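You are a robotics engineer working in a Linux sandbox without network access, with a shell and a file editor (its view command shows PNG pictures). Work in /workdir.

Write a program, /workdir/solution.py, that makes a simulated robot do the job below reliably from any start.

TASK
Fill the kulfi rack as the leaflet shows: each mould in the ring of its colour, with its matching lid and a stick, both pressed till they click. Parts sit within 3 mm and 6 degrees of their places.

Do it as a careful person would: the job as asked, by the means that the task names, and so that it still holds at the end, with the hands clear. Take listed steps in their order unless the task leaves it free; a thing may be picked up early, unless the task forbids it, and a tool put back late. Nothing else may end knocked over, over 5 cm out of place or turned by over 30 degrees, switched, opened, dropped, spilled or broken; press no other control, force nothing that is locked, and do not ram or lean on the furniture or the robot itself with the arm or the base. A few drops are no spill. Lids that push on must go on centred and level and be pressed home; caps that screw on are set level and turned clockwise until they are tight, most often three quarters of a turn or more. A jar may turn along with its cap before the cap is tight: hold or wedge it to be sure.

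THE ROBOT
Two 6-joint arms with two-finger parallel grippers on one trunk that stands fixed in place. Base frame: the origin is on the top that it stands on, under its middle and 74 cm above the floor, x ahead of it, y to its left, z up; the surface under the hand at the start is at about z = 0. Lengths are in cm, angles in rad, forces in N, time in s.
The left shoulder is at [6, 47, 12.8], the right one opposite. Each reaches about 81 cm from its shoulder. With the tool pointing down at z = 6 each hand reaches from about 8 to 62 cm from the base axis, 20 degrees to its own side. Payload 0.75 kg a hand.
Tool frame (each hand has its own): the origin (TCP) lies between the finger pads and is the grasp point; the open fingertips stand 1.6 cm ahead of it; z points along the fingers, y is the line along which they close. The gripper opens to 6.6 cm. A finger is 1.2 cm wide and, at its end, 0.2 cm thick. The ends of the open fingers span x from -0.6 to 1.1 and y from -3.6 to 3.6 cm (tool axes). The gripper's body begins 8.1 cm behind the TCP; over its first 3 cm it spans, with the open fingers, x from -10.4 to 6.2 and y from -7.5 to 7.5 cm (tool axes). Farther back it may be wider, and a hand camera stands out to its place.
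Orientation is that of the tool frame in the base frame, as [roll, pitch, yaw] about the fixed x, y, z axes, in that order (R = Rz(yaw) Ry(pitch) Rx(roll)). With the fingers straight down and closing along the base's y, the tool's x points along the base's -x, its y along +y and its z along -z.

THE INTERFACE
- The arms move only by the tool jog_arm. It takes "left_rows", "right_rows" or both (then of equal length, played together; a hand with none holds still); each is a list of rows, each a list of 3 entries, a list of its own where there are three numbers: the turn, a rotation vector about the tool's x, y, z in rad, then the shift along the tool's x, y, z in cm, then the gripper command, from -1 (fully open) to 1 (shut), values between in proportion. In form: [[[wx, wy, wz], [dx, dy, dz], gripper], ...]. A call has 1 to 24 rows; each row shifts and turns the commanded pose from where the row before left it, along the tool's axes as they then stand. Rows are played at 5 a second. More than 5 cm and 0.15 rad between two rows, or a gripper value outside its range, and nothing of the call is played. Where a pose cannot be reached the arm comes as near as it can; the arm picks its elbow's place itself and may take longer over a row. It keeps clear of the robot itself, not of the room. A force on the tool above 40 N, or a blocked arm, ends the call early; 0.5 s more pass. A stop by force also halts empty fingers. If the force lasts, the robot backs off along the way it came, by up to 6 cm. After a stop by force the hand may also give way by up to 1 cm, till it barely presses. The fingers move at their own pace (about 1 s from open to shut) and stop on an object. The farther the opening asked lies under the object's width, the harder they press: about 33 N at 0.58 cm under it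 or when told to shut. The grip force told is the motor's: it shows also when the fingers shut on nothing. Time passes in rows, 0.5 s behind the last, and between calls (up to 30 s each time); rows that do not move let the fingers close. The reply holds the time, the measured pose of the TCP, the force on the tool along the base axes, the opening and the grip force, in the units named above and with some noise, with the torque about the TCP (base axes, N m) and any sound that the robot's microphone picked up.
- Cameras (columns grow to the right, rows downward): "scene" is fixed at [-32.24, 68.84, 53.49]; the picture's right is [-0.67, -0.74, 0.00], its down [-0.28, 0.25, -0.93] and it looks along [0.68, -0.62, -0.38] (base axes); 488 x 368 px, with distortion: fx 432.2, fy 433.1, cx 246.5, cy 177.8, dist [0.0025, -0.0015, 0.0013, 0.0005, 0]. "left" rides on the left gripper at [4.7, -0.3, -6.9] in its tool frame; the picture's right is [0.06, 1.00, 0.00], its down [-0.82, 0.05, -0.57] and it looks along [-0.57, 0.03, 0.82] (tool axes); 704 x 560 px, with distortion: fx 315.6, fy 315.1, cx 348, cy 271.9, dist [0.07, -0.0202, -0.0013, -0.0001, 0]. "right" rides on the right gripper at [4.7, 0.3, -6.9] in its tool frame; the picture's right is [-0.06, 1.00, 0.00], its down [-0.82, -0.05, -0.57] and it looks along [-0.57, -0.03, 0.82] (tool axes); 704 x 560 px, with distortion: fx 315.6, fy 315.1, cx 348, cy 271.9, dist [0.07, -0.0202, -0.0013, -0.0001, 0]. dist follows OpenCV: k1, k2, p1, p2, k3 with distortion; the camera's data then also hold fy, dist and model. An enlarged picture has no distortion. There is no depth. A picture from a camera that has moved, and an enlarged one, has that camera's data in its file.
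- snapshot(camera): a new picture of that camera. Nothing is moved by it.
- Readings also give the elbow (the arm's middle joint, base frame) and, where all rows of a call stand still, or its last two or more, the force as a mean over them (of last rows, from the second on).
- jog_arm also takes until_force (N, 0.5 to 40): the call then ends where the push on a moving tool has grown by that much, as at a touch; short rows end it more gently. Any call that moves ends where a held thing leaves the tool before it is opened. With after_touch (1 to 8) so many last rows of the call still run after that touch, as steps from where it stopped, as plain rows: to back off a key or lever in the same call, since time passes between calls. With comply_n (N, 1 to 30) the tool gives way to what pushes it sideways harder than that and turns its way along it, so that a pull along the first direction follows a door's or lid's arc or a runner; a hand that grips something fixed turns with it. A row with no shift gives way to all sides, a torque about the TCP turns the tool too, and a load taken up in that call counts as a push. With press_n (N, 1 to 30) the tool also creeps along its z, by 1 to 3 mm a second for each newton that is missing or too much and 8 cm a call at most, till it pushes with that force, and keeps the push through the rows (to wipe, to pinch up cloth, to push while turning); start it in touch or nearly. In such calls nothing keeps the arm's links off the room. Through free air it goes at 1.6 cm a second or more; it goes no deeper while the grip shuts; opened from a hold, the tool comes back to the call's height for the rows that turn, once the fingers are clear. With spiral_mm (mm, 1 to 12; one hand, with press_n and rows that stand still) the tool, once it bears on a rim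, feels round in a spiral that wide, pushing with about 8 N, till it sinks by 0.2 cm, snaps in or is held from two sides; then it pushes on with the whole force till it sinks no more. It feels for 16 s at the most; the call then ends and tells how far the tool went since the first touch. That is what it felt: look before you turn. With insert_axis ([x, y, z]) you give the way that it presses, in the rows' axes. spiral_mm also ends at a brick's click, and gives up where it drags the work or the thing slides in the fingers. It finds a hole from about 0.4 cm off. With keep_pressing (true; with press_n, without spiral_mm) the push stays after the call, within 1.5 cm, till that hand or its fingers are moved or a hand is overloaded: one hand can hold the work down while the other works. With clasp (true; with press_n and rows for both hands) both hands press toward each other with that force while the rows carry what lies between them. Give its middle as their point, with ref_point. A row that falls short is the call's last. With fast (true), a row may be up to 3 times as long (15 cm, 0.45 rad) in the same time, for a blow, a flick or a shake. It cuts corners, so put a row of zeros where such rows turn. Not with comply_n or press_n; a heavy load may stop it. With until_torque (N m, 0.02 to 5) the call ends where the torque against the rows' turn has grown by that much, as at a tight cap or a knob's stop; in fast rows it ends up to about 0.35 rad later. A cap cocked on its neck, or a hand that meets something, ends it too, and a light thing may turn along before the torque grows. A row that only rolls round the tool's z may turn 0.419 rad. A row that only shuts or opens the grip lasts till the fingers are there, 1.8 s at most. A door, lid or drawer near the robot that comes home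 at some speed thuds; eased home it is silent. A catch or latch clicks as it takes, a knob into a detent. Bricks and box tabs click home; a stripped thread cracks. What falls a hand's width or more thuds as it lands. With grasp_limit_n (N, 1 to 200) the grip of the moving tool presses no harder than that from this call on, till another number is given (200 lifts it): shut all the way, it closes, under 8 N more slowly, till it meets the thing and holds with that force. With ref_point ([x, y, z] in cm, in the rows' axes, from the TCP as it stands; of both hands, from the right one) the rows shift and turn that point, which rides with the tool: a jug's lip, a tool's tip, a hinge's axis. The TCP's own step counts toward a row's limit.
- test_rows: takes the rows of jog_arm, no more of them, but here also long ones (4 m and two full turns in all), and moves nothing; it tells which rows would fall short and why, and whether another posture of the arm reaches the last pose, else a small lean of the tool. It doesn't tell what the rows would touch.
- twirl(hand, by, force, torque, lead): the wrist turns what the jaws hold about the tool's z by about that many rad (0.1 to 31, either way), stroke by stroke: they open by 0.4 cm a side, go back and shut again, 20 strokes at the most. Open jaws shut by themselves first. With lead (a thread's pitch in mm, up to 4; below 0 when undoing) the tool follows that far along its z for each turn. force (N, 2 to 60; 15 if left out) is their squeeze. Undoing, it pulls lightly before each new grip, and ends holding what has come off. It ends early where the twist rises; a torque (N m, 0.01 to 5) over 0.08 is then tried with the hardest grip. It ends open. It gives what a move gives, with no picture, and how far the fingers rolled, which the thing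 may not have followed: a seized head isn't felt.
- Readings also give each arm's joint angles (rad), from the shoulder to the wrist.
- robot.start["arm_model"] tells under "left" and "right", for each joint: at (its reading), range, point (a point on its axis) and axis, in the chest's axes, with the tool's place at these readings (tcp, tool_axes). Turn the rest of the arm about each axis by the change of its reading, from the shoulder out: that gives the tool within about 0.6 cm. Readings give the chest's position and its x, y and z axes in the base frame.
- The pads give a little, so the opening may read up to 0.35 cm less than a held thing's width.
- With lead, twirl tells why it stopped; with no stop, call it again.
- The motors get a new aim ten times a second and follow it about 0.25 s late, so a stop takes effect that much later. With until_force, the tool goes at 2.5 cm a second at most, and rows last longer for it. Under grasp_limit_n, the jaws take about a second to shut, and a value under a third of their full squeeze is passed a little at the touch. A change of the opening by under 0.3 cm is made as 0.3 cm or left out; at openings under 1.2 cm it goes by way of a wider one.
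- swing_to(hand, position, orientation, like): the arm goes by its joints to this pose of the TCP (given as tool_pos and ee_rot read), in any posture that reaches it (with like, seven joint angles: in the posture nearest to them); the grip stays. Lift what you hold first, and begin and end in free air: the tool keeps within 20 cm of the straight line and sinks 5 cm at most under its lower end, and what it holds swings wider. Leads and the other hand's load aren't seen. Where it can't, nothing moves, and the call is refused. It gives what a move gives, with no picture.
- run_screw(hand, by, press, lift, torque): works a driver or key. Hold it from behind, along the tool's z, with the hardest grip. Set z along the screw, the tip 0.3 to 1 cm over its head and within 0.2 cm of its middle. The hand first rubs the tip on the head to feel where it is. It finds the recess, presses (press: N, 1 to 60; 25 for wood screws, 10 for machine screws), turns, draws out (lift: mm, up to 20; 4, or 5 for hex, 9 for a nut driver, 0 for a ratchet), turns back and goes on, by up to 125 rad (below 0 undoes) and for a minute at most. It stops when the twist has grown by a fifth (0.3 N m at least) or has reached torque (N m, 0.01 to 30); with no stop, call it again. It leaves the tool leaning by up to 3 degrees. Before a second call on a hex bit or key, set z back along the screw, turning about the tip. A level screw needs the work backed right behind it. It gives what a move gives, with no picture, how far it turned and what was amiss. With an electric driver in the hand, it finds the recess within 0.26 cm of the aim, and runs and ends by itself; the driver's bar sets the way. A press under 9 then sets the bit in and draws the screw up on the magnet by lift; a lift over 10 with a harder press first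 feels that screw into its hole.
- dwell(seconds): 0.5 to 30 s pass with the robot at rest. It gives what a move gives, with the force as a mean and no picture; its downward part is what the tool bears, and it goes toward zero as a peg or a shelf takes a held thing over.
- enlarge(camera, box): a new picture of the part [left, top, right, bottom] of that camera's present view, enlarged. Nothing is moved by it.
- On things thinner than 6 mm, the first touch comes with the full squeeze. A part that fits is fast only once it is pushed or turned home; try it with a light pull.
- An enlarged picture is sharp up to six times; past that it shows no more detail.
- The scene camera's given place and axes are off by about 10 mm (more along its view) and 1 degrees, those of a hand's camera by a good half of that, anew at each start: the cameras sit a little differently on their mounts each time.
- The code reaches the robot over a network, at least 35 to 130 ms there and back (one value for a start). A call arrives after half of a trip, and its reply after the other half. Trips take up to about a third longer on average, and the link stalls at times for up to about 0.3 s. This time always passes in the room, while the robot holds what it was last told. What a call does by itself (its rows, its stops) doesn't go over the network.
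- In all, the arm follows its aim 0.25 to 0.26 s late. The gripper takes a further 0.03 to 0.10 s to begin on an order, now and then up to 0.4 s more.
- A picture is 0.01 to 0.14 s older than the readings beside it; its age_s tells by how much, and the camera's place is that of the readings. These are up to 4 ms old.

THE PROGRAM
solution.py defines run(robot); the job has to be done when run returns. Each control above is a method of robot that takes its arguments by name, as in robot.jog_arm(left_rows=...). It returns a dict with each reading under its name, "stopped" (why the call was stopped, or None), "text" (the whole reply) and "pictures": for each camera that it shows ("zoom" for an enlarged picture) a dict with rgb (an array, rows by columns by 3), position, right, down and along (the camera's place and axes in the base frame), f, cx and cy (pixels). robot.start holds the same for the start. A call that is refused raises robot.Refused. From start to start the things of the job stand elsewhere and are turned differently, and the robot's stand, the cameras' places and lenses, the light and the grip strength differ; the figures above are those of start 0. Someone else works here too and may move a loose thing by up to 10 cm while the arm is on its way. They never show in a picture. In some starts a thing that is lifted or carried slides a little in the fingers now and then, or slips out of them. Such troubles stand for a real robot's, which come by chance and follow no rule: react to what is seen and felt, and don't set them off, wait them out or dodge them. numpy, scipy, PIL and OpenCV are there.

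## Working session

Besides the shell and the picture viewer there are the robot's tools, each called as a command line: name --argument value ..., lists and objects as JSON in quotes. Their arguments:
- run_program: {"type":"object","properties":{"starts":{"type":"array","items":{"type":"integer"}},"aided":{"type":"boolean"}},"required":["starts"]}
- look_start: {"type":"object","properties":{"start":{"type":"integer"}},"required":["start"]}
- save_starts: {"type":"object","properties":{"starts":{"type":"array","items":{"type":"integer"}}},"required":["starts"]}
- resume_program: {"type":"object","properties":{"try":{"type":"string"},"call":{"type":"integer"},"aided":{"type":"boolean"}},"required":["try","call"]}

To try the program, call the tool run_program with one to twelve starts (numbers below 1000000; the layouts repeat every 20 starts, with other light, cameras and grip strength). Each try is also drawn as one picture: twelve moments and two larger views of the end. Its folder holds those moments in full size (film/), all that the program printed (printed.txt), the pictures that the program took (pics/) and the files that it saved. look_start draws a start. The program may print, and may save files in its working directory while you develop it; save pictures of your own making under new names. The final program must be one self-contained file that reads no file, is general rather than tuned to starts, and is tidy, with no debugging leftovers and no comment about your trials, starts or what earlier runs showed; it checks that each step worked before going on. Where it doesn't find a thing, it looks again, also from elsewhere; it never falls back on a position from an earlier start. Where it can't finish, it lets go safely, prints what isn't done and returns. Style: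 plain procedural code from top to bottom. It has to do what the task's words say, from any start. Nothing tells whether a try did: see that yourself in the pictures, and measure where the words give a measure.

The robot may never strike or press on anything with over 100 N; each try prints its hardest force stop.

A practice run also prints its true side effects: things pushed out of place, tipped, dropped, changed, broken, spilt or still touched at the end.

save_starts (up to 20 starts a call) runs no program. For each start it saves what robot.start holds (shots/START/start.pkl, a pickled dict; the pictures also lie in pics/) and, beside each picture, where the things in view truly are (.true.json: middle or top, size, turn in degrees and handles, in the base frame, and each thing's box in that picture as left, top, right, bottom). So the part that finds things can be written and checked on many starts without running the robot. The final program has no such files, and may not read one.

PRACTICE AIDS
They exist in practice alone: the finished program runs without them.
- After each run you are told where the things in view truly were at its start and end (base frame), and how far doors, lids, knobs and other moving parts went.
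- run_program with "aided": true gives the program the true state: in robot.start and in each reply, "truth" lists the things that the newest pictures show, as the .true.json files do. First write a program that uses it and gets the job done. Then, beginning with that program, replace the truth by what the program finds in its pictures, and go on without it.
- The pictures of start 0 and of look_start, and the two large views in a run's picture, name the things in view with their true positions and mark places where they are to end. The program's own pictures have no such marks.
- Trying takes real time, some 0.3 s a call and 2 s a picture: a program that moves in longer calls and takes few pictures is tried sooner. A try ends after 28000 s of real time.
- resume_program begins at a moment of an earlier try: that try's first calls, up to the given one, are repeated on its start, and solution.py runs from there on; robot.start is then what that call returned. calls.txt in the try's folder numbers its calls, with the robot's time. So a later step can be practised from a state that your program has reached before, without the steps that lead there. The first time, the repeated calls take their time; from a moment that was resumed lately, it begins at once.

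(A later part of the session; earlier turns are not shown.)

```bash
cd /workdir && cat src/c_see.py
```

```text
# ---------------------------------------------------------------- pictures

def camera_pose(picture):
    axes = np.array([picture["right"], picture["down"], picture["along"]], float).T
    return np.array(picture["position"], float), turn(turn_vector(axes))


def make_view(arm, picture):
    """A hand camera's picture without distortion, with the pose that was read for it."""
    lens = np.array([[picture["f"], 0, picture["cx"]], [0, picture.get("fy", picture["f"]), picture["cy"]], [0, 0, 1]])
    rgb = picture["rgb"].astype(np.float32) / 255
    border = np.zeros(rgb.shape[:2], np.uint8)
    if picture.get("dist") is not None:
        maps = cv2.initUndistortRectifyMap(lens, np.array(picture["dist"], float), None, lens, rgb.shape[1::-1], cv2.CV_32FC1)
        rgb = np.clip(cv2.remap(rgb, *maps, cv2.INTER_CUBIC, borderMode=cv2.BORDER_REPLICATE), 0, 1)
        border = cv2.dilate(cv2.remap(border, *maps, cv2.INTER_NEAREST, borderValue=1), np.ones((7, 7)))
    pos, rot = camera_pose(picture)
    rot = rot @ arm["mount_given"][1].T
    smooth = cv2.GaussianBlur(rgb, (0, 0), 0.8)
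    view = {"lens": lens, "light": rgb ** 2.2, "rgb": smooth, "hsv": cv2.cvtColor(smooth, cv2.COLOR_RGB2HSV),
            "read": (pos - rot @ arm["mount_given"][0], rot), "width": arm["width"], "border": border, "maps": {}}
    return locate_view(arm, view)


def locate_view(arm, view):
    """A view with the true poses of tool and camera, by the arm's present corrections, and with the fingers disregarded."""
    pos, rot = view["read"][0] + arm["offset"], arm["skew"] @ view["read"][1]
    view = {**view, "tool": (pos, rot), "camera": (pos + rot @ arm["mount"][0], rot @ arm["mount"][1]), "hidden": view["border"]}
    return without(view, *[finger_points(view["width"], side) @ rot.T + pos for side in (-1, 1)])


def look(arm):
    return make_view(arm, arm["robot"].snapshot(camera=arm["side"])["pictures"][arm["side"]])


def likeness(view, colour):
    """How much each pixel looks like a colour, a white stick or a dark finger."""
    if colour not in view["maps"]:
        hue, saturation, value = view["hsv"].transpose(2, 0, 1)
        if colour == "dark":
            like = np.clip(1.2 - 1.6 * value, 0, 1)
        elif colour == "white":
            like = np.clip(1 - 1.6 * saturation, 0, 1) * np.clip(value / 0.3 - 0.5, 0, 1)
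        elif colour in ("any", "shade"):
            like = np.full_like(value, 0.5)
        else:
            middle, tolerance = HUES[colour]
            off = np.abs((hue - middle + 180) % 360 - 180)
            like = np.clip((tolerance - off) / 8 + 0.5, 0, 1) * saturation * np.clip(value / 0.12 - 0.5, 0, 1)
        view["maps"][colour] = like.astype(np.float32)
    return view["maps"][colour]


def project(view, points):
    local = (points - view["camera"][0]) @ view["camera"][1]
    return local[..., :2] / np.maximum(local[..., 2:], 0.5) * view["lens"].diagonal()[:2] + view["lens"][:2, 2]


def sample(image, pixels):
    return cv2.remap(image, pixels.astype(np.float32), None, cv2.INTER_LINEAR)


def in_picture(view, pixels, margin=6):
    return ((pixels > margin) & (pixels < np.array(view["hsv"].shape[1::-1]) - margin)).all(-1)


def without(view, *bodies):
    """A copy of a view in which all that lies behind these convex bodies, each given by points, is disregarded."""
    hidden = view["hidden"].copy()
    for points in bodies:
        corners = cv2.convexHull(np.clip(project(view, points), -4000, 4000).round().astype(np.int32))
        cv2.fillConvexPoly(hidden, corners, 1)
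        cv2.polylines(hidden, [corners], True, 1, 9)
    return {**view, "hidden": hidden}


def finger_points(opening, side):
    """Points on the edges of one finger, in the tool's axes."""
    return np.array([(x + slope * back, side * (opening / 2 + depth * (0.2 + 0.457 * back)), FINGERTIP[2] - back)
                     for x, slope in ((0.874, 0.194), (-0.13, -0.338)) for depth in (0, 1) for back in np.arange(0, 8.5)])


def visible(view, pixels):
    return in_picture(view, pixels) & (sample(view["hidden"], pixels.reshape(len(pixels), -1, 2)) == 0).reshape(pixels.shape[:-1])


def body_points(pose, section, count=64):
    return np.vstack([circle(*level, count) for level in section]) @ pose[1].T + pose[0]


def rim_contour(view, points, colour, outward=1):
    """A closed curve as (points, normals in the picture, colour); the normals lead out of the colour."""
    pixels = project(view, points)
    tangents = np.roll(pixels, -1, 0) - np.roll(pixels, 1, 0)
    normals = unit(tangents[:, ::-1] * [1, -1] + 1e-9)
    return points, normals * outward * np.sign(((pixels - pixels.mean(0)) * normals).sum()), colour


def hull_contour(view, pose, section, colour, count=96):
    """The outline of a convex turned body."""
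    points = body_points(pose, section)
    pixels = project(view, points)
    order = cv2.convexHull(pixels.astype(np.float32), returnPoints=False)[:, 0]
    order = np.r_[order, order[0]]
    length = np.r_[0, np.cumsum(np.linalg.norm(np.diff(pixels[order], axis=0), axis=1))]
    spots = np.linspace(0, length[-1], count, endpoint=False)
    return rim_contour(view, np.transpose([np.interp(spots, length, column) for column in points[order].T]), colour)


def trimmed(view, contour, other, inside):
    """The part of a contour that the picture shows inside, or outside, another one."""
    polygon = project(view, other[0]).astype(np.float32)
    depth = np.array([cv2.pointPolygonTest(polygon, (float(u), float(v)), True) for u, v in project(view, contour[0])])
    keep = depth > 0 if inside else depth < -2
    return contour[0][keep], contour[1][keep], contour[2]


def finger_contours(view, pose, colour):
    contours = []
    for side in (-1, 1):
        mirror = np.array([1, side, 1])
        front, back = (np.array([x, view["width"] / 2, FINGERTIP[2]]) for x in (0.874, -0.13))
        for start, way, first, last, outward in ((front, back - front, 0.2, 0.8, 1), (back, [-0.338, 0.088, -1], 0.2, 2.5, 1),
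                                                 (front + [0, 0.18, 0], [0.194, 0.457, -1], 0.15, 1.5, -1)):
            points = (start + np.linspace(first, last, 12)[:, None] * way) * mirror @ pose[1].T + pose[0]
            tangents = np.gradient(project(view, points), axis=0)
            contours.append((points, unit(tangents[:, ::-1] * [-1, 1]) * outward * side, colour))
    return contours


def ring_contours(view, pose, colour):
    return [rim_contour(view, circle(0, radius) @ pose[1].T + pose[0], colour, outward)
            for radius, outward in ((RING_OUTER, 1), (RING_INNER, -1))]


def mould_contours(view, pose, colour):
    lip, filling = (rim_contour(view, circle(height, BORE) @ pose[1].T + pose[0], colour, -1) for height in (0, FILLING))
    inner = [trimmed(view, lip, filling, True), trimmed(view, filling, lip, True)]
    return [hull_contour(view, pose, MOULD, colour)] + (inner if (view["camera"][0] - pose[0]) @ pose[1][:, 2] > 0 else [])


def above_rack(contour, rim):
    """The part of a seated mould's contour that stands out of the rack."""
    keep = (contour[0] - rim[0]) @ rim[1][:, 2] > RACK_TOP - SEAT + 0.3
    return contour[0][keep], contour[1][keep], contour[2]


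def seated_contours(view, pose, colour):
    outline, *inner = mould_contours(view, pose, colour)
    return [above_rack(outline, pose), *inner]


def lid_contours(view, pose, colour):
    collar = [rim_contour(view, circle(LID[-1][0], radius, 24) @ pose[1].T + pose[0], "shade") for radius in COLLAR]
    return [hull_contour(view, pose, LID, colour), *collar]


def capping_contours(view, pose, colour):
    """A lid on its mould."""
    lid, *collar = lid_contours(view, pose, colour)
    return [trimmed(view, lid, hull_contour(view, (pose[0] + pose[1][:, 2] * LID_DEPTH, pose[1]), MOULD, colour), False), *collar]


def covered_contours(view, pose, colour):
    """A seated mould with its lid on, and the ring that it stands in; the pose is the lid's."""
    rim = (pose[0] + pose[1][:, 2] * LID_DEPTH, pose[1])
    lid, mould = hull_contour(view, pose, LID, colour), hull_contour(view, rim, MOULD, colour)
    ring = rim_contour(view, circle(RACK_TOP - SEAT, RING_OUTER) @ rim[1].T + rim[0], colour)
    ring = trimmed(view, trimmed(view, ring, mould, False), lid, False)
    return [above_rack(trimmed(view, mould, lid, False), rim), ring, *capping_contours(view, pose, colour)]


def rack_contours(view, pose, levels):
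    """The rack's rings and what stands in them, as far as nearer moulds leave them in sight."""
    centres = {colour: pose[0] + pose[1] @ [*spot, 0] for colour, spot in RINGS.items()}
    contours, nearer, (camera, facing), rot = [], [], view["camera"], pose[1]
    for colour in sorted(centres, key=lambda colour: np.linalg.norm(centres[colour] - camera)):
        rim, lid = ((centres[colour] + rot[:, 2] * (PARTS[kind]["seat"] - RACK_TOP), rot) for kind in ("mould", "lid"))
        if (rim[0] - camera) @ facing[:, 2] < 2.5:
            continue
        own = ring_contours(view, (centres[colour], rot), colour)
        hulls = [hull_contour(view, *body, colour) for body in ((rim, MOULD), (lid, LID))[:levels[colour]]]
        if len(hulls) == 1:
            own = seated_contours(view, rim, colour) + [trimmed(view, own[0], hulls[0], False)]
        elif len(hulls) == 2:
            own = covered_contours(view, lid, colour)
        for hull in nearer:
            own = [trimmed(view, contour, hull, False) for contour in own]
        contours, nearer = contours + own, nearer + hulls
    return contours


def stick_contours(view, pose, colour):
    flange, handle = hull_contour(view, pose, FLANGE, colour, 40), hull_contour(view, pose, HANDLE, colour, 64)
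    return [trimmed(view, flange, handle, False), trimmed(view, handle, flange, False)]


def whole_stick_contours(view, pose, colour):
    """A stick with its shaft. The flange tells where it sits and the tip how it leans, so these have many points."""
    flange, handle, shaft = (hull_contour(view, pose, section, colour, count)
                             for section, count in ((FLANGE, 150), (HANDLE, 64), (SHAFT, 560)))
    keep = (shaft[1] @ unit(project(view, pose[0] - pose[1][:, 2]) - project(view, pose[0])) > 0.4) | (np.arange(560) % 16 == 0)
    return [trimmed(view, trimmed(view, flange, handle, False), shaft, False), trimmed(view, handle, flange, False),
            trimmed(view, (shaft[0][keep], shaft[1][keep], colour), flange, False)]


STANDING = {"mould": mould_contours, "lid": lid_contours, "stick": stick_contours}
HELD = {**STANDING, "stick": whole_stick_contours}


def find_edges(view, colour, pixels, normals, reach, contrast_weight):
    """How far along each normal the colour ends, to a fraction of a pixel, and where such an edge was found.

    With a contrast weight, a mere change of shade on the colour counts as an edge too.
    """
    offsets = np.arange(-reach - 5, reach + 5.1, 0.5)
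    lines = pixels[:, None] + offsets[None, :, None] * normals[:, None]
    like, light = sample(likeness(view, colour), lines), sample(view["light"], lines)
    kernel = np.array([[1, 1, 1, 1, 0.5, 0, -0.5, -1, -1, -1, -1]]) / 4.5
    shading = np.linalg.norm(cv2.filter2D(light ** 0.45, -1, kernel), axis=2)
    on_colour = np.clip(cv2.filter2D(like, -1, np.maximum(kernel, 0)) / 0.15 - 1, 0, 1)
    contrast_weight = 8.0 if colour == "shade" else contrast_weight
    drop = np.maximum(cv2.filter2D(like, -1, kernel), 0) + contrast_weight * on_colour * np.maximum(shading - 0.02, 0)
    index = (drop * (np.abs(offsets) <= reach) * (1 - 0.3 * np.abs(offsets) / reach)).argmax(1)
    rows = np.arange(len(pixels))
    found = (drop[rows, index] > 0.13) & (np.abs(offsets[index]) < reach) & in_picture(view, lines[rows, index])
    shift = np.zeros(len(pixels))
    for _ in range(2):
        index = np.clip(index + np.round(2 * shift).astype(int), 7, len(offsets) - 8)
        strip = light[rows[:, None], index[:, None] + np.arange(-7, 8)]
        beyond = strip[:, -3:].mean(1, keepdims=True)
        contrast = strip[:, :3].mean(1, keepdims=True) - beyond
        share = ((strip[:, 2:-2] - beyond) * contrast).sum(2) / ((contrast ** 2).sum(2) + 1e-9)
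        shift = (np.clip(share, -0.1, 1.1).sum(1) - 5.5) / 2
    return offsets[index] + shift, found


def fit(view, contours_of, pose, colour, spread, reaches=(12, 6, 3, 2.5), contrast_weight=2.0, pivot=0.0):
    """Move a pose till its contours lie on the picture's edges.

    spread tells how far the point at the pivot's height may be off, along the pose's own axes and about them.
    Returns the pose and the share of the contour points that lie on an edge; points out of sight count little.
    """
    (pos, rot), state, axes = pose, np.zeros(6), np.kron(np.eye(2), pose[1].T)
    axes[:2] += pivot * np.array([axes[4], -axes[3]])
    prior = axes.T @ (axes / np.square(spread)[:, None])
    for reach in reaches:
        points, normals, edges, in_sight, total = [np.zeros((0, 3))], [np.zeros((0, 2))], [np.zeros((0, 2))], 0, 0
        for curve, across, name in contours_of(view, (pos, rot), colour):
            if len(curve) and (name != "shade" or reach < 5):
                pixels = project(view, curve)
                distance, found = find_edges(view, name, pixels, across, reach, contrast_weight * min(1, 4 / reach))
                shown = visible(view, pixels)
                in_sight, total = in_sight + np.count_nonzero(shown), total + len(shown)
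                found &= shown
                points.append(curve[found])
                normals.append(across[found])
                edges.append((pixels + distance[:, None] * across)[found])
        points, normals, edges = (np.vstack(points) - pos) @ rot, np.vstack(normals), np.vstack(edges)
        for scale in np.geomspace(reach / 2, max(0.4, reach / 8), 5):
            levers = points @ rot.T
            miss = ((edges - project(view, pos + levers)) * normals).sum(1)
            slope = np.stack([((project(view, pos + levers + 0.01 * axis) - project(view, pos + levers)) * normals).sum(1)
                              for axis in EYE], 1) * 100
            slope = np.hstack([slope, np.cross(levers, slope)])
            weighted = slope.T / (1 + (miss / scale) ** 2) ** 2
            state += np.linalg.solve(weighted @ slope + prior, weighted @ miss - prior @ state)
            pos, rot = pose[0] + state[:3], turn(state[3:]) @ pose[1]
    return (pos, rot), np.count_nonzero(np.abs(miss) < 1.0) / (in_sight + np.clip(0.2 * (total - in_sight), 1, 40))


def polish(view, contours_of, found, colour, spread):
    """Try to better a fit, given as (pose, support), from poses that look much alike in this picture."""
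    right = view["camera"][1][:, 0]
    for _ in range(2):
        (pos, rot), support = found
        ray = unit(pos - view["camera"][0])
        for shift, tilt in [(sign * shift, sign * tilt) for sign in (1, -1)
                            for shift, tilt in ((0.4 * ray, 0), (0.3 * rot[:, 2], 0), (0 * ray, 0.07))]:
            if found[1] < 0.85:
                trial = fit(view, contours_of, (pos + shift, turn(right * tilt) @ rot), colour, spread, (8, 5, 3, 2.5))
                found = max(found, trial, key=lambda item: item[1])
        if found[1] < support + 0.03:
            break
    return found


def shift_scores(view, contours, shifts):
    """How well contours lie on the edges of their colours, for each of these shifts."""
    total, count = np.zeros(len(shifts)), 1
    for points, normals, colour in contours:
        if len(points) and colour != "shade":
            pixels, normals = project(view, points[::2] + shifts[:, None]), normals[::2]
            gap = max(2.0, 0.14 * view["lens"][0, 0] / np.linalg.norm(points.mean(0) - view["camera"][0]))
            inside, outside = pixels - gap * normals, pixels + (gap + 1) * normals
            like = sample(likeness(view, colour), inside)
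            contrast = np.minimum(np.linalg.norm(sample(view["rgb"], inside) - sample(view["rgb"], outside), axis=-1) / 0.15, 1)
            steps = like - sample(likeness(view, colour), outside) + (colour != "white") * np.minimum(like, 0.45) * contrast
            total, count = total + (steps * visible(view, pixels)).sum(1), count + len(normals)
    return total / count


def grid_round(centre, span, step):
    offsets = np.arange(-span, span + step / 2, step)
    x, y = np.meshgrid(offsets, offsets, indexing="ij")
    return centre + np.c_[x.ravel(), y.ravel(), np.zeros(x.size)]


def square(grid):
    return grid.reshape(int(np.sqrt(len(grid))), -1, 3)


def outline_map(view, contours_of, colour, near, span):
    """A square grid of places, 2 mm apart, round a spot, and how well an upright outline shows at each."""
    tiles, shifts = 2 * int(np.ceil(span / 3 - 0.5)) + 1, grid_round(np.zeros(3), 1.4, 0.2)
    scores = [shift_scores(view, contours_of(view, (middle, EYE), colour), shifts) if in_picture(view, project(view, middle), -40)
              else np.zeros(len(shifts)) for middle in grid_round(near, 1.5 * (tiles - 1), 3.0)]
    scores = np.reshape(scores, (tiles, tiles, 15, 15)).transpose(0, 2, 1, 3).reshape(15 * tiles, -1)
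    return grid_round(near, 1.5 * tiles - 0.1, 0.2), scores.astype(np.float32)


def search_parts(view, contours_of, colour, near, span, count=3):
    """Upright parts of one shape and colour round a place and at its height, as (pose, support), the best first."""
    places, scores = outline_map(view, contours_of, colour, near, span)
    scores, found = scores.ravel() * (np.abs(places - near).max(1) < span), []
    for _ in range(count):
        if scores.max() > 0.06:
            place = places[scores.argmax()]
            scores[np.linalg.norm(places - place, axis=1) < (2.0 if colour in HUES else 0.7)] = 0
            pose, support = fit(view, contours_of, (place, EYE), colour, [1, 1, 0.5, 0.04, 0.04, 1e-4], (8, 5, 3, 2.5),
                                2.0 * (colour != "white"))
            if support > 0.25 and abs(pose[0][2] - near[2]) < 1.5:
                found.append((pose, support))
    return sorted(found, key=lambda item: -item[1])


def fit_lying(view, colour, pose):
    return fit(view, mould_contours, pose, colour, [1, 1, 1, 0.1, 0.1, 1e-4], (20, 12, 6, 3, 2.5), 2.0, MOULD[0][0] / 2)


def search_lying(view, colour, near, span):
    """A mould that lies on its side round a place, as (pose, support), from the long patch of colour that it makes."""
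    places, cells = (square(grid_round(centre, reach, 0.4)) for centre, reach in ((at_height(near, 2.2), span), (np.zeros(3), 7.2)))
    pixels, patches = project(view, places), []
    plan = sample(likeness(view, colour), pixels) * visible(view, pixels)
    for heading in np.radians(np.arange(0, 180, 10)):
        ahead, aside = np.abs(cells @ along(heading)), np.abs(cells @ along(heading + np.pi / 2))
        inside, around = (ahead < 4.6) & (aside < 1.6), (ahead < 7) & (aside < 4) & ((ahead > 5.6) | (aside > 2.8))
        scores = cv2.filter2D(plan, -1, inside / inside.sum() - around / around.sum())
        patches.append((scores.max(), heading, places.reshape(-1, 3)[scores.argmax()]))
    _, heading, middle = max(patches)
    axes = [unit(along(heading + swing + flip) + 0.1 * UP) for swing in (0, -0.2, 0.2) for flip in (0, np.pi)]
    found = [fit_lying(view, colour, (middle - axis * MOULD[0][0] / 2, levelling(axis).T)) for axis in axes]
    return max(found, key=lambda item: item[1])


def search_rack(view, levels, near, span):
    """The rack's pose round a place, however it is turned, from its rings and what stands in them; or None."""
    maps, best = {}, (0, None)
    tops = ((ring_contours, RACK_TOP), (seated_contours, SEAT), (covered_contours, SEAT - LID_DEPTH))
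    for colour in RINGS:
        contours_of, height = tops[min(levels[colour], 2)]
        places, scores = outline_map(view, contours_of, colour, np.array([near[0], near[1], height]), span + 8)
        maps[colour] = scores + cv2.dilate(scores, np.ones((7, 7)))
    for heading in np.radians(np.arange(0, 360, 3)):
        rot = turn(UP * heading)
        total = sum(np.roll(maps[colour], -np.round((rot @ [*spot, 0])[:2] / 0.2).astype(int), (0, 1)) for colour, spot in RINGS.items())
        if total.max() > best[0]:
            best = (total.max(), (np.array([*places[total.argmax(), :2], RACK_TOP]), rot))
    if best[1] is None:
        return None
    pose, support = fit(view, rack_contours, best[1], levels, [2, 2, 1.5, 0.1, 0.1, 0.1], (12, 10, 6, 3, 2.5), 1.0 * any(levels.values()))
    return pose if support > 0.3 and lean_of(pose[1]) < 0.2 and abs(pose[0][2] - RACK_TOP) < 3.5 else None


def calibrate_mount(arm, view):
    """Find the camera's true place on the hand from the fingertips that it sees; tells whether they were seen."""
    view = {**view, "hidden": view["border"]}
    pos, rot = view["tool"]
    shifts = np.stack(np.meshgrid(*[np.arange(-1.92, 1.93, 0.16)] * 3), -1).reshape(-1, 1, 3)
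    contours = finger_contours(view, (pos, rot), "dark")
    points, normals = (np.vstack([contour[part] for contour in contours]) for part in (0, 1))
    pixels, dark = project(view, points + shifts), cv2.GaussianBlur(likeness(view, "dark"), (0, 0), 2)
    shift = shifts[(sample(dark, pixels - 4 * normals) - sample(dark, pixels + 4 * normals)).mean(1).argmax(), 0]
    tool, support = fit(view, finger_contours, (pos + shift, rot), "dark", [1, 1, 1, 0.01, 0.01, 0.01], (8, 4, 2.5), 0.0)
    if support > 0.7:
        arm["mount"] = hold_of(tool, view["camera"])
    return support > 0.7
```

```bash
cd /workdir && cat src/c_spot.py src/d_plan.py
```

```text
def ring_place(scene, colour, height=RACK_TOP):
    pos, rot = scene["rack"]
    return pos + rot @ [*RINGS[colour], height - RACK_TOP]


def better(found, trial):
    """Of two fits, each (pose, support), the first one unless the second is clearly better."""
    return trial if trial[1] > found[1] + 0.04 else found


def spot_cocked(view, colour, place):
    """A lid that lies askew, as (pose, support)."""
    guesses = [(place + shift * (along(way) + 0.8 * UP), turn(0.26 * along(way + np.pi / 2)))
               for way in np.arange(8) * np.pi / 4 for shift in (0, 0.5)]
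    found = [fit(view, lid_contours, guess, colour, [0.5, 0.5, 0.5, 0.1, 0.1, 1e-4], (10, 6, 3, 2.5)) for guess in guesses]
    return max(found, key=lambda item: item[1])


def spot_part(view, contours_of, colour, place, span):
    """A standing part near where it was last seen, as (pose, support)."""
    spread = [0.5, 0.5, 0.5, 0.04, 0.04, 1e-4]
    found = [fit(view, contours_of, (place, EYE), colour, spread, (8, 5, 3, 2.5))]
    found += [item for height in (0, -0.6, 0.6) for item in search_parts(view, contours_of, colour, place + UP * height, span)]
    found = polish(view, contours_of, max(found, key=lambda item: item[1]), colour, spread)
    if found[1] < 0.7 and contours_of in (lid_contours, capping_contours):
        found = better(found, spot_cocked(view, colour, place))
    return found


def spot_held(view, contours_of, load):
    """Correct the hold by this picture, as the load may have slid or tipped between the pads.

    A stick is too thin to show its distance, so its axis is kept through the pads; and as it is hard to tell
    from a pale ground, a poor picture of it does not overrule a better one.
    """
    (pos, rot), grip, thin = held_pose(view["tool"], load["hold"]), PARTS[load["kind"]]["grip"], load["kind"] == "stick"
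    spread = [0.01, 0.2, 0.15, 0.03, 0.05, 1e-4] if thin else [0.5, 0.5, 0.5, 0.05, 0.05, 1e-4]
    found = (None, 0)
    for slide, tilt in [(slide, tilt) for slide in (0, -0.4, 0.4, -0.9, 0.9) for tilt in (0, 0.06, -0.06, 0.13, -0.13, 0.25, -0.25)]:
        if found[1] < (0.85 if thin else 0.6):
            tipped = rot @ turn([0, tilt, 0])
            guess = (pos + (grip + slide) * rot[:, 2] - grip * tipped[:, 2], tipped)
            found = better(found, fit(view, contours_of, guess, load["colour"], spread, (9, 5, 3, 2.5), 4.0 if thin else 2.0, grip))
    if found[1] > max(0.45, load["support"] - 0.06):
        load["hold"], load["support"] = hold_of(view["tool"], found[0]), found[1] * thin


def spot_swung(view, colour):
    """The hold of a mould that has swung round its rim between the pads, by whatever angle."""
    (pos, rot), part = view["tool"], PARTS["mould"]
    pads = pos + rot @ [FINGERTIP[0], 0, part["pad"]]
    axes = [rot @ turn([0, swing, 0]) @ -UP for swing in np.arange(-1.5, 1.55, 0.1)]
    found = [fit(view, mould_contours, (pads - part["grip"] * axis, levelling(axis).T), colour, [0.4, 0.4, 0.4, 0.07, 0.07, 1e-4],
                 pivot=part["grip"]) for axis in axes]
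    pose, support = max(found, key=lambda item: item[1])
    note("swung", support, np.degrees(lean_of(pose[1])))
    return hold_of(view["tool"], pose)


def rack_in_sight(view, scene):
    """Whether enough of the rack ought to show in this picture to judge by."""
    points = np.vstack([contour[0] for contour in rack_contours(view, scene["rack"], scene["levels"])])
    return np.count_nonzero(visible(view, project(view, points))) > 60


def spot_rack(view, scene, close):
    """Correct the rack's pose by this picture, only slightly if it is a close one; tells whether the rack was seen."""
    (pos, rot), levels = scene["rack"], scene["levels"]
    spread = [0.2, 0.2, 0.3, 0.01, 0.01, 0.01] if close else [0.7, 0.7, 0.7, 0.04, 0.04, 0.04]
    found = fit(view, rack_contours, (pos, rot), levels, spread, (12, 6, 3, 2.5), 1.0)
    for height in (0, -0.7, 0.7):
        if found[1] < 0.5:
            shifts = grid_round(UP * height, 1.2 if close else 2.6, 0.2)
            shift = shifts[shift_scores(view, rack_contours(view, (pos, rot), levels), shifts).argmax()]
            found = better(found, fit(view, rack_contours, (pos + shift, rot), levels, spread, (20, 12, 6, 3, 2.5), 1.0))
    # A rack that has been turned still fits by one or two of its rings.
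    anew = search_rack(view, levels, pos, 8) if found[1] < 0.6 and not close else None
    if anew:
        found = better(found, fit(view, rack_contours, anew, levels, spread, (6, 3, 2.5), 1.0))
    note("rack", found[1])
    seen = found[1] > (0.28 if close else 0.38)
    if seen:
        scene["rack"] = found[0]
    return seen


def spot_seat(view, scene, kind, colour):
    """The pose in which a part of this kind is at home in a ring, and how well what carries it there was seen (0 if not)."""
    rot = scene["rack"][1]
    if kind == "mould":
        return (ring_place(scene, colour, SEAT), rot), 0.0
    contours_of, below = (seated_contours, SEAT) if kind == "lid" else (covered_contours, SEAT - LID_DEPTH)
    guess = (ring_place(scene, colour, below), rot)
    pose, support = fit(view, contours_of, guess, colour, [0.15, 0.15, 0.15, 0.01, 0.01, 1e-4], (10, 6, 3, 2.5))
    pos, rot = pose if support > 0.3 else guess
    note("seat", support)
    return (pos + rot[:, 2] * (PARTS[kind]["seat"] - below), rot), support * (support > 0.3)


def spot_placed(view, scene, kind, colour):
    """The pose of the part of this kind that is in a ring, or None if the picture shows none there.

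    A mould's rim looks much like a lid, so a lid must fit the picture better than an open mould does.
    """
    (seat, _), open_mould = spot_seat(view, scene, kind, colour)
    contours_of = {"mould": seated_contours, "lid": capping_contours, "stick": stick_contours}[kind]
    pose, support = spot_part(view, contours_of, "any" if kind == "stick" else colour, seat, 0.7)
    note("placed", kind, colour, support, pose[0] - seat)
    return pose if support > (max(0.45, open_mould) if kind == "lid" else 0.58) and np.linalg.norm(pose[0] - seat) < 1.3 else None

# ---------------------------------------------------------------- planning

def grasp_pose(kind, place, rot, axis=UP):
    """The tool's pose that has a part at this place between the pads, with the closing line turned square to its axis."""
    rot = turn((rot[:, 1] @ axis) * np.cross(axis, rot[:, 1])) @ rot
    return place + axis * PARTS[kind]["grip"] - rot @ [FINGERTIP[0], 0, PARTS[kind]["pad"]], rot


def carry_pose(kind, place, rot):
    return grasp_pose(kind, at_height(place, PARTS[kind]["carry"]), rot)


def viewing_pose(arm, kind, target, lean):
    """The pose in which a carried part is high over its target and the camera sees past it."""
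    heading = bearing(arm, target)[0]
    return carry_pose(kind, target - along(heading) * max(0, 13 * lean - 1), attitude(heading, lean))


def least_lean(arm, place):
    """How far the tool must lean away from the shoulder to bring its TCP to a place."""
    distance, height = bearing(arm, place)[1], place[2] - arm["points"][1][2]
    for lean in np.radians(np.arange(0, 62, 2)):
        if np.hypot(distance - HAND_LENGTH * np.sin(lean), height + HAND_LENGTH * np.cos(lean)) < WRIST_REACH + 1.2 * lean:
            break
    return lean


def lean_for(arm, kind, place):
    """How far the tool must lean to hold a part over a place, high enough to enter a ring."""
    over = at_height(place, PARTS[kind]["seat"] + PARTS[kind]["stations"][0][1])
    return least_lean(arm, grasp_pose(kind, over, attitude(bearing(arm, place)[0], 0.5))[0])


def wrist_distance(arm, pose):
    """How far from the shoulder the wrist must be for a true pose of the tool."""
    return np.linalg.norm(pose[0] - arm["offset"] - HAND_LENGTH * arm["skew"].T @ pose[1][:, 2] - arm["points"][1])


def fallen_points(scene):
    """Points along the axes of the moulds that lie on their sides."""
    return [pos - rot[:, 2] * length for pos, rot in scene["fallen"].values() for length in (1.0, 4.5, 8.0)]


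def obstacles(scene, spared):
    """Upright cylinders (x, y, radius, top) round all that stands on the table, but for what stands at one place."""
    pos, rot = scene["rack"]
    parts = [(kind, place) for kind in PARTS for _, place in scene["waiting"][kind]]
    parts += [(kind, ring_place(scene, colour, part["seat"])) for kind, part in PARTS.items()
              for colour in RINGS if scene["levels"][colour] >= part["level"]]
    rows = [(*place[:2], PARTS[kind]["radius"], place[2] + PARTS[kind]["top"])
            for kind, place in parts if np.linalg.norm((place - spared)[:2]) > 1.5]
    rows += [(*(pos + rot @ [x, y, 0])[:2], 4.6, RACK_TOP) for x in (-7.6, -2.5, 2.5, 7.6) for y in (-3.3, 3.3)]
    rows += [(*point[:2], 2.3, point[2] + 2.3) for point in fallen_points(scene)]
    rows += [(*place[:2], 3.0, BLOCK_TOP) for _, place in scene["waiting"]["stick"]]
    rows += [(*place[:2], 2.5, 0.0) for place in scene["trays"]] + [(*spared[:2], 2.5, 0.0)]
    # The robot's post, and whatever lies beyond the parts: the leaflet ahead, other things to the right.
    far, right = max(x + radius for x, _, radius, _ in rows), min(y - radius for _, y, radius, _ in rows)
    rows += [(0, 0, 5, 40), (30, right - 204, 200, 8)] + [(far + 199 + top / 2, 0, 200, top) for top in (5, 10, 15, 20, 27)]
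    return np.array([row for row in rows if row[3] > 0])


def hand_points(opening):
    """Points on the gripper's body, its camera and its fingers, in the tool's axes."""
    body = [(x, y, z) for x in np.linspace(-10.4, 6.2, 8) for y in np.linspace(-7.5, 7.5, 7) for z in (-8.1, -11.1, -14)
            if x > -4 or abs(y) < 3]
    return np.vstack([body, finger_points(opening, -1), finger_points(opening, 1), [(5.5, y, -6.5) for y in (-1.5, 0, 1.5)]])


def clearance(pose, opening, cylinders):
    points = (hand_points(opening) @ pose[1].T + pose[0])[:, None]
    aside = np.linalg.norm(points[..., :2] - cylinders[:, :2], axis=2) - cylinders[:, 2]
    return np.maximum(aside, points[..., 2] - cylinders[:, 3]).min()


def follow(arm, joints, poses):
    """Lead the joints along straight lines through poses; returns their least margin to limits and to a straight wrist."""
    margin = np.inf
    for pos, rot in poses:
        start, facing, _ = forward(arm, joints)
        spin = turn_vector(rot @ facing.T)
        count = int(2 + np.linalg.norm(pos - start) / 6 + np.linalg.norm(spin) / 0.3)
        for share in np.arange(1, count + 1) / count:
            aim = start + share * (pos - start)
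            joints = inverse(arm, aim, turn(share * spin) @ facing, joints)
            margin = min(margin, (joints - arm["range"][:, 0]).min(), (arm["range"][:, 1] - joints).min(), joints[4] - 0.15)
            if margin < 0 or np.linalg.norm(forward(arm, joints)[0] - aim) > 0.1:
                return -1.0
    return margin


def upright_pose(arm, pos):
    """An easy pose near a place, with the tool pointing down."""
    heading, distance = bearing(arm, pos)
    return pos - along(heading) * max(0, distance - 42), attitude(heading, 0)


def easy_joints(arm, place):
    """The joint angles for an easy pose over a place."""
    guess = np.array([arm["axes"][0][2] * bearing(arm, place)[0], 0, 1.5, 0, 1.6, 0])
    return inverse(arm, *upright_pose(arm, at_height(place, SAFE_HEIGHT)), guess)


def route_to(arm, pose):
    """Poses that lead the empty hand to a pose: straight, or with the tool upright on the way."""
    if follow(arm, arm["joints"], [pose]) > 0.05:
        return [pose]
    return [upright_pose(arm, tool_pose(arm)[0]), upright_pose(arm, pose[0]), pose]


def hover_pose(kind, place, rot):
    """The pose from which the open hand comes down on a part."""
    return grasp_pose(kind, at_height(place, max(PARTS[kind]["carry"], 18.5)), rot)


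def attitudes(arm, scene, kind, place, leans):
    """The tool's attitudes in which the hand has room at a part's place, the best first, as (rotation, lean).

    The leans to choose from come as (lean, cost).
    """
    radial, cylinders, options = bearing(arm, place)[0], obstacles(scene, place), []
    for lean, cost in leans:
        for swing in np.radians(np.arange(-140, 141, 10)):
            room = clearance(grasp_pose(kind, place, attitude(radial + swing, lean)), PARTS[kind]["open"], cylinders)
            if room > 0.2:
                options.append((min(room, 2.0) - 0.3 * abs(swing) - cost, radial + swing, lean))
    return [(attitude(heading, lean), lean) for _, heading, lean in sorted(options, reverse=True)]


def plan_move(arm, scene, kind, place, target):
    """How to take a part so that it can be set down upright at a target, in the rack or on the table.

    Returns the tool's rotation at the place, its rotation at the target and its lean; or None.
    """
    least = max(lean_for(arm, kind, place), lean_for(arm, kind, target))
    leans = [(least + more, cost) for more, cost in ((0.0, 0.25 * (least > 0)), (0.06, 0.1), (0.14, 0.5), (0.24, 1.0))]
    joints = easy_joints(arm, place)
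    for rot, lean in attitudes(arm, scene, kind, place, leans):
        low = grasp_pose(kind, place, rot)
        if in_rack(scene, target):
            endings = [[viewing_pose(arm, kind, target, lean)]]
        else:
            endings = [[carry_pose(kind, target, last), grasp_pose(kind, target, last)]
                       for last, _ in attitudes(arm, scene, kind, target, [(lean, 0)])[:1]]
        for ending in endings:
            if follow(arm, joints, [hover_pose(kind, place, rot), low, carry_pose(kind, place, rot), *ending]) > 0.15:
                return rot, ending[0][1], lean
    return None


def plan_pinch(arm, scene, pose):
    """The tool's rotation for taking a fallen mould by its rim, or None if there is no room.

    The hand leans, if at all, away from the mould's foot, and the camera is best on the foot's side.
    """
    rim, axis = pose[0], pose[1][:, 2]
    heading, cylinders, options = np.arctan2(axis[1], axis[0]), obstacles(scene, rim), []
    for lean in (0.0, 0.15, 0.3, 0.45, 0.6):
        for rot, cost in ((attitude(heading, -lean), 0.0), (attitude(heading + np.pi, lean), 0.7)):
            low = grasp_pose("mould", rim, rot, axis)
            room = min(clearance(raised(low, height), PARTS["mould"]["open"], cylinders) for height in (0, 2, 4))
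            if room > -0.3 and follow(arm, easy_joints(arm, rim), [raised(low, 16), low]) > 0.1:
                options.append((min(room, 2.0) - cost - abs(lean - 0.2), rot))
    return max(options, key=lambda option: option[0])[1] if options else None


def free_places(scene):
    """The places where moulds have stood and that are free now, the roomiest first."""
    others = [place for _, place in scene["waiting"]["mould"]] + fallen_points(scene) + [scene["rack"][0]]
    places = [place for place in scene["trays"] if place[2] == PARTS["mould"]["rest"]]
    rooms = [min(np.linalg.norm((place - other)[:2]) for other in others) for place in places]
    return [places[index] for index in np.argsort(rooms)[::-1] if rooms[index] > 6]


def in_rack(scene, place, margin=0.0):
    local = (place - scene["rack"][0]) @ scene["rack"][1]
    return abs(local[0]) < 11.5 + margin and abs(local[1]) < 7 + margin


def halfway_spots(arms, scene, kind):
    """Free places on the table between the trays, where one arm may leave a part for the other; the handiest first."""
    spots = [np.array([x, y, PARTS[kind]["rest"] - TRAY_FLOOR]) for x in range(14, 45, 2) for y in range(-6, 11, 2)]
    spots = [spot for spot in spots
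             if not in_rack(scene, spot, 4.5) and min(np.linalg.norm((spot - place)[:2]) for place in scene["trays"]) > 12.5]
    return sorted(spots, key=lambda spot: max(bearing(arm, spot)[1] for arm in arms) - 0.5 * min(spot[0], 20))[:12]


def choose_move(arms, scene, kind, places, target, most_lean):
    """The arm, the place and the plan for bringing a part from one of these places to a target with the least lean; or None."""
    options = [(max(lean_for(arm, kind, place), lean_for(arm, kind, target)), place[0], arm, place) for arm in arms for place in places]
    for lean, _, arm, place in sorted(options, key=lambda option: option[:2]):
        plan = plan_move(arm, scene, kind, place, target) if lean < most_lean else None
        if plan:
            return arm, place, plan
    return None
```

```bash
cd /workdir && cat src/e_survey.py; cat src/z_dev.py; cat tmp/faults2.py
```

```text
# ---------------------------------------------------------------- finding things

def rise(arm, height):
    """Lift the TCP to a height, drawing it toward the shoulder as far as the reach asks."""
    pos, rot = tool_pose(arm)
    if pos[2] < height - 1:
        wrist = at_height(pos, height) - HAND_LENGTH * rot[:, 2]
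        heading, distance = bearing(arm, wrist)
        excess = distance - np.sqrt((WRIST_REACH + 0.5) ** 2 - (wrist[2] - arm["points"][1][2]) ** 2)
        travel(arm, (at_height(pos, height) - along(heading) * max(0, excess), rot))


def go_to(arm, pose):
    """Bring the hand to a pose, over the tops of all things; tells whether it was stopped."""
    rise(arm, SAFE_HEIGHT)
    return travel(arm, *([pose] if arm["load"] else route_to(arm, pose)), pace=4.0)


def park(arm):
    if not arm["parked"]:
        go_to(arm, (np.array([24.0, np.sign(arm["points"][1][1]) * 42, 25.0]), attitude(0, 0)))
        arm["parked"] = True


def make_way(arms, arm):
    """Park the other arm."""
    park(arms[arm is arms[0]])


def look_past_load(arm, in_ring=False):
    """Take a picture, correct the hold by it, and return it with what lies behind the load disregarded."""
    view, load = look(arm), arm["load"]
    spot_held(view, seated_contours if in_ring else HELD[load["kind"]], load)
    return without(view, *[body_points(held_pose(view["tool"], load["hold"]), body) for body in BODIES[load["kind"]]])


def look_from(arm, pos, heading, lean=0.0):
    """A picture from this place, or from as near to it as the arm reaches."""
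    way, distance = bearing(arm, pos)
    reach = np.sqrt(WRIST_REACH ** 2 - (pos[2] + HAND_LENGTH - arm["points"][1][2]) ** 2) + HAND_LENGTH * np.sin(lean)
    go_to(arm, (pos - along(way) * max(0, distance - reach), attitude(heading, lean)))
    arm["robot"].dwell(seconds=0.5)
    return look_past_load(arm) if arm["load"] else look(arm)


def find_rack(arm, scene):
    """Look for the rack round its last place, from several sides if need be. A held part stays upright."""
    lean, ahead = (arm["load"]["lean"], 20 * arm["load"]["lean"]) if arm["load"] else (0.0, 11.0)
    middle = scene["rack"][0] if "rack" in scene else np.array([32.0, 6.0, 0.0])
    for x, y in ((0, 0), (-11, 0), (11, 0), (0, -13), (0, 13), (-5, 6), (5, -6)):
        spot = at_height(middle + [x, y, 0], 25)
        spot[0] = np.clip(spot[0], 19, 46)
        heading = bearing(arm, spot)[0]
        view = look_from(arm, spot - ahead * along(heading), heading, lean)
        if arm["mount"] is arm["mount_given"]:
            if not calibrate_mount(arm, view):
                continue
            view = locate_view(arm, view)
        rack = search_rack(view, scene["levels"], spot, 16)
        if rack is not None:
            scene["rack"] = rack
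            return
    raise RuntimeError("the rack was not found")


def calibrate(arm, scene):
    """Find how the tool truly stands against its readings, and the rack's pose, from three pictures of the rack."""
    for _ in range(4):
        find_rack(arm, scene)
        centre = scene["rack"][0]
        heading, distance = bearing(arm, centre)
        views = []
        for back, aside in ((0, -8), (0, 8), (9, 0)):
            spot = centre - along(heading) * (max(7, distance - 50) + back) + along(heading + np.pi / 2) * aside
            views.append(look_from(arm, at_height(spot, 21), heading - aside / 30))
        racks = [search_rack(view, scene["levels"], centre, 3) for view in views]
        if any(rack is None for rack in racks):
            continue
        seen = np.array([(view["tool"][0] - pos) @ rot for view, (pos, rot) in zip(views, racks)])
        read = np.array([view["read"][0] for view in views])
        moments = (seen - seen.mean(0)).T @ (read - read.mean(0))
        facing = turn(UP * np.arctan2(moments[0, 1] - moments[1, 0], moments[0, 0] + moments[1, 1]))
        centres = read - seen @ facing.T
        if np.abs(centres - centres.mean(0)).max() < 0.6:
            skews = [facing @ rot.T @ view["tool"][1] @ view["read"][1].T for view, (_, rot) in zip(views, racks)]
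            arm["skew"] = Rotation.from_matrix(skews).mean().as_matrix()
            arm["offset"] = UP * (RACK_TOP - centres[:, 2].mean())
            scene["rack"] = (centres.mean(0) + arm["offset"], facing)
            return
    raise RuntimeError("the rack was not seen well enough")


def missing(scene, kind):
    """The colours of the rings that still lack a part of this kind."""
    return [colour for colour in RINGS if scene["levels"][colour] < PARTS[kind]["level"]]


def survey(arms, scene, kind, needed=None):
    """Find the waiting parts of one kind, and fallen moulds: first over their tray, then farther and farther from it.

    The search ends when all are found or, after the first pictures, when the needed one is.
    """
    part, wanted, found, fallen = PARTS[kind], missing(scene, kind), {}, {}
    rows = (34, 20, 48, 6, -8, -22) if kind == "mould" else (-18, -4, -32, 10, 24, 38)
    for index, (x, y) in enumerate((x, y) for y in rows for x in (21, 34, 45, 11) if np.hypot(x, y) > 20):
        arm = arms[y < 4]
        make_way(arms, arm)
        view = look_from(arm, np.array([x, y, 27.0 if kind == "mould" else 22.0]), 0)
        for colour, count in [("white", 8)] if kind == "stick" else [(colour, 3) for colour in wanted]:
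            for (place, _), support in search_parts(view, STANDING[kind], colour, np.array([x + 5, y, part["rest"]]), 18, count):
                key = colour
                if kind == "stick":
                    key = next((key for key in found if np.linalg.norm(found[key][1] - place) < 2.2), len(found))
                if support > found.get(key, [0.5])[0] and not in_rack(scene, place) and place[0] < FARTHEST:
                    found[key] = (support, at_height(place, part["rest"]))
        sure = [key for key in found if found[key][0] > 0.6]
        for colour in [colour for colour in wanted if kind == "mould" and colour not in sure]:
            (rim, rot), support = search_lying(view, colour, np.array([x + 5, y, 0]), 20)
            if support > fallen.get(colour, [0.6])[0] and lean_of(rot) > 0.6 and 0 < rim[2] < 9:
                fallen[colour] = (support, (rim, rot))
        fallen = {colour: fallen[colour] for colour in fallen if colour not in sure}
        sure += list(fallen)
        if len(sure) >= len(wanted) or (index >= 2 and needed and (sure if kind == "stick" else needed in sure)):
            break
    best = sorted((key for key in found if key not in fallen), key=lambda key: -found[key][0])[:len(wanted)]
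    scene["fallen"] = {colour: pose for colour, (_, pose) in fallen.items()}
    scene["waiting"][kind] = [("any" if kind == "stick" else key, found[key][1]) for key in best]
    scene["trays"] += [found[key][1] for key in best]

# ---- dev hooks
import pickle, traceback, time, base64, sys
np.set_printoptions(linewidth=200, suppress=True, precision=2)
LOG = {"calls": [], "views": {}, "fits": [], "marks": {}, "n": 0, "notes": []}
class Proxy:
    def __init__(s, robot): s.r = robot; s.start = robot.start; s.Refused = robot.Refused
    def __getattr__(s, name):
        def call(**k):
            reply = getattr(s.r, name)(**k); LOG["n"] += 1
            f = sys._getframe(1); where = []
            while f and len(where) < 7: where.append(f"{f.f_code.co_name}:{f.f_lineno}"); f = f.f_back
            LOG["calls"].append((LOG["n"], name, k, {a: b for a, b in reply.items() if a != "pictures"}, where))
            if reply.get("stopped"): print("STOP", LOG["n"], reply["stopped"], where[1:5])
            return reply
        return call
_make_view, _fit, _run = make_view, fit, run
def make_view(arm, picture):
    view = _make_view(arm, picture); view["id"] = LOG["n"]
    LOG["views"][LOG["n"]] = dict(side=arm["side"], pic={k: v for k, v in picture.items() if k != "rgb"}, width=arm["width"], read=view["read"], mount_given=arm["mount_given"])
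    return view
def fit(view, contours_of, pose, colour, spread, reaches=(12, 6, 3, 2.5), contrast_weight=2.0, pivot=0.0):
    out = _fit(view, contours_of, pose, colour, spread, reaches, contrast_weight, pivot)
    LOG["fits"].append(dict(id=view["id"], what=contours_of.__name__, start=pose, colour=dict(colour) if isinstance(colour, dict) else colour, spread=spread, reaches=reaches, pose=out[0], support=out[1],
                            tool=view["tool"], camera=view["camera"], hidden=cv2.imencode(".png", view["hidden"])[1].tobytes(), by=sys._getframe(1).f_code.co_name))
    return out
def checkpoint(name, arms, scene):
    LOG["marks"][name] = pickle.dumps((LOG["n"], [{k: v for k, v in a.items() if k != "robot"} for a in arms], scene))
    pickle.dump(LOG, open("log.pkl", "wb"))
def run(robot):
    robot = Proxy(robot); t0 = time.process_time()
    try:
        if "STATE" in globals():
            LOG["n"], arms, scene = pickle.loads(base64.b64decode(STATE))
            arms[0]["robot"] = arms[1]["robot"] = robot
            resume(arms, scene)
        else:
            _run(robot)
    except Exception:
        print(traceback.format_exc()[-900:])
    print("cpu", round(time.process_time() - t0), "calls", LOG["n"])
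    pickle.dump(LOG, open("log.pkl", "wb"))
def zoom(arm, point, half=110):
    v = look(arm); u = np.clip(project(v, point), [half, half * .8], [704 - half, 560 - half * .8])
    z = arm["robot"].enlarge(camera=arm["side"], box=[int(u[0] - half), int(u[1] - half * .8), int(u[0] + half), int(u[1] + half * .8)])
    return make_view(arm, z["pictures"]["zoom"])
def tell(tag, arm, r):
    print(tag, LOG["n"], tool_pose(arm)[0], "lag", arm["aim"][0] - arm["read"][0], "F", arm["force"].round(0), arm["width"], {k: v for k, v in r.items() if not k.startswith(("left", "right", "chest", "t", "pic")) and v})
def truth(arm, word):
    r = arm["robot"].snapshot(camera=arm["side"]); make_view(arm, r["pictures"][arm["side"]])
    t = r.get("truth"); t = t["things"] if isinstance(t, dict) else t
    print("  truth", [(x["name"].split()[-1], x["centre"], x["tilt"]) for x in t or [] if word in x["name"]])
def note(*a):
    LOG["notes"].append((LOG["n"], *a))
    if a[0].startswith("RESULT") and not a[-1]: print(LOG["n"], *a)
def peek(arm, colour):
    look(arm)

# ---- fault injection: moulds let fall during the lift
_lift = lift; DROPPED = set(); RNG = np.random.default_rng(int(time.time() * 1000) % 100000)
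def lift(arm):
    _lift(arm); load = arm["load"]
    if load and load["colour"] not in DROPPED and holding(arm) and RNG.uniform() < CHANCE:
        DROPPED.add(load["colour"]); pos, rot = tool_pose(arm); way = RNG.uniform(0, 2 * np.pi)
        travel(arm, (pos - UP * RNG.uniform(2, 7), turn(along(way) * 0.16) @ rot))
        print(LOG["n"], "FAULT drop", load["colour"]); set_fingers(arm, 6.6); arm["robot"].dwell(seconds=1.0)
CHANCE = 0.6
def fill_rack(arms, scene):
    left, right = arms
    for arm in arms: fix_aim(arm)
    park(right); calibrate(left, scene); survey(arms, scene, "mould")
    scene["trays"] += [np.array([42.0, -24, 5.0])]
    checkpoint("surveyed", arms, scene)
    for group in MOULD_STEPS:
        for colour in farthest_first(left, scene, group):
            put_in(arms, scene, "mould", colour)
    for c in RINGS: scene["levels"][c] = 3; scene["clicked"] |= {("lid", c), ("stick", c)}
```

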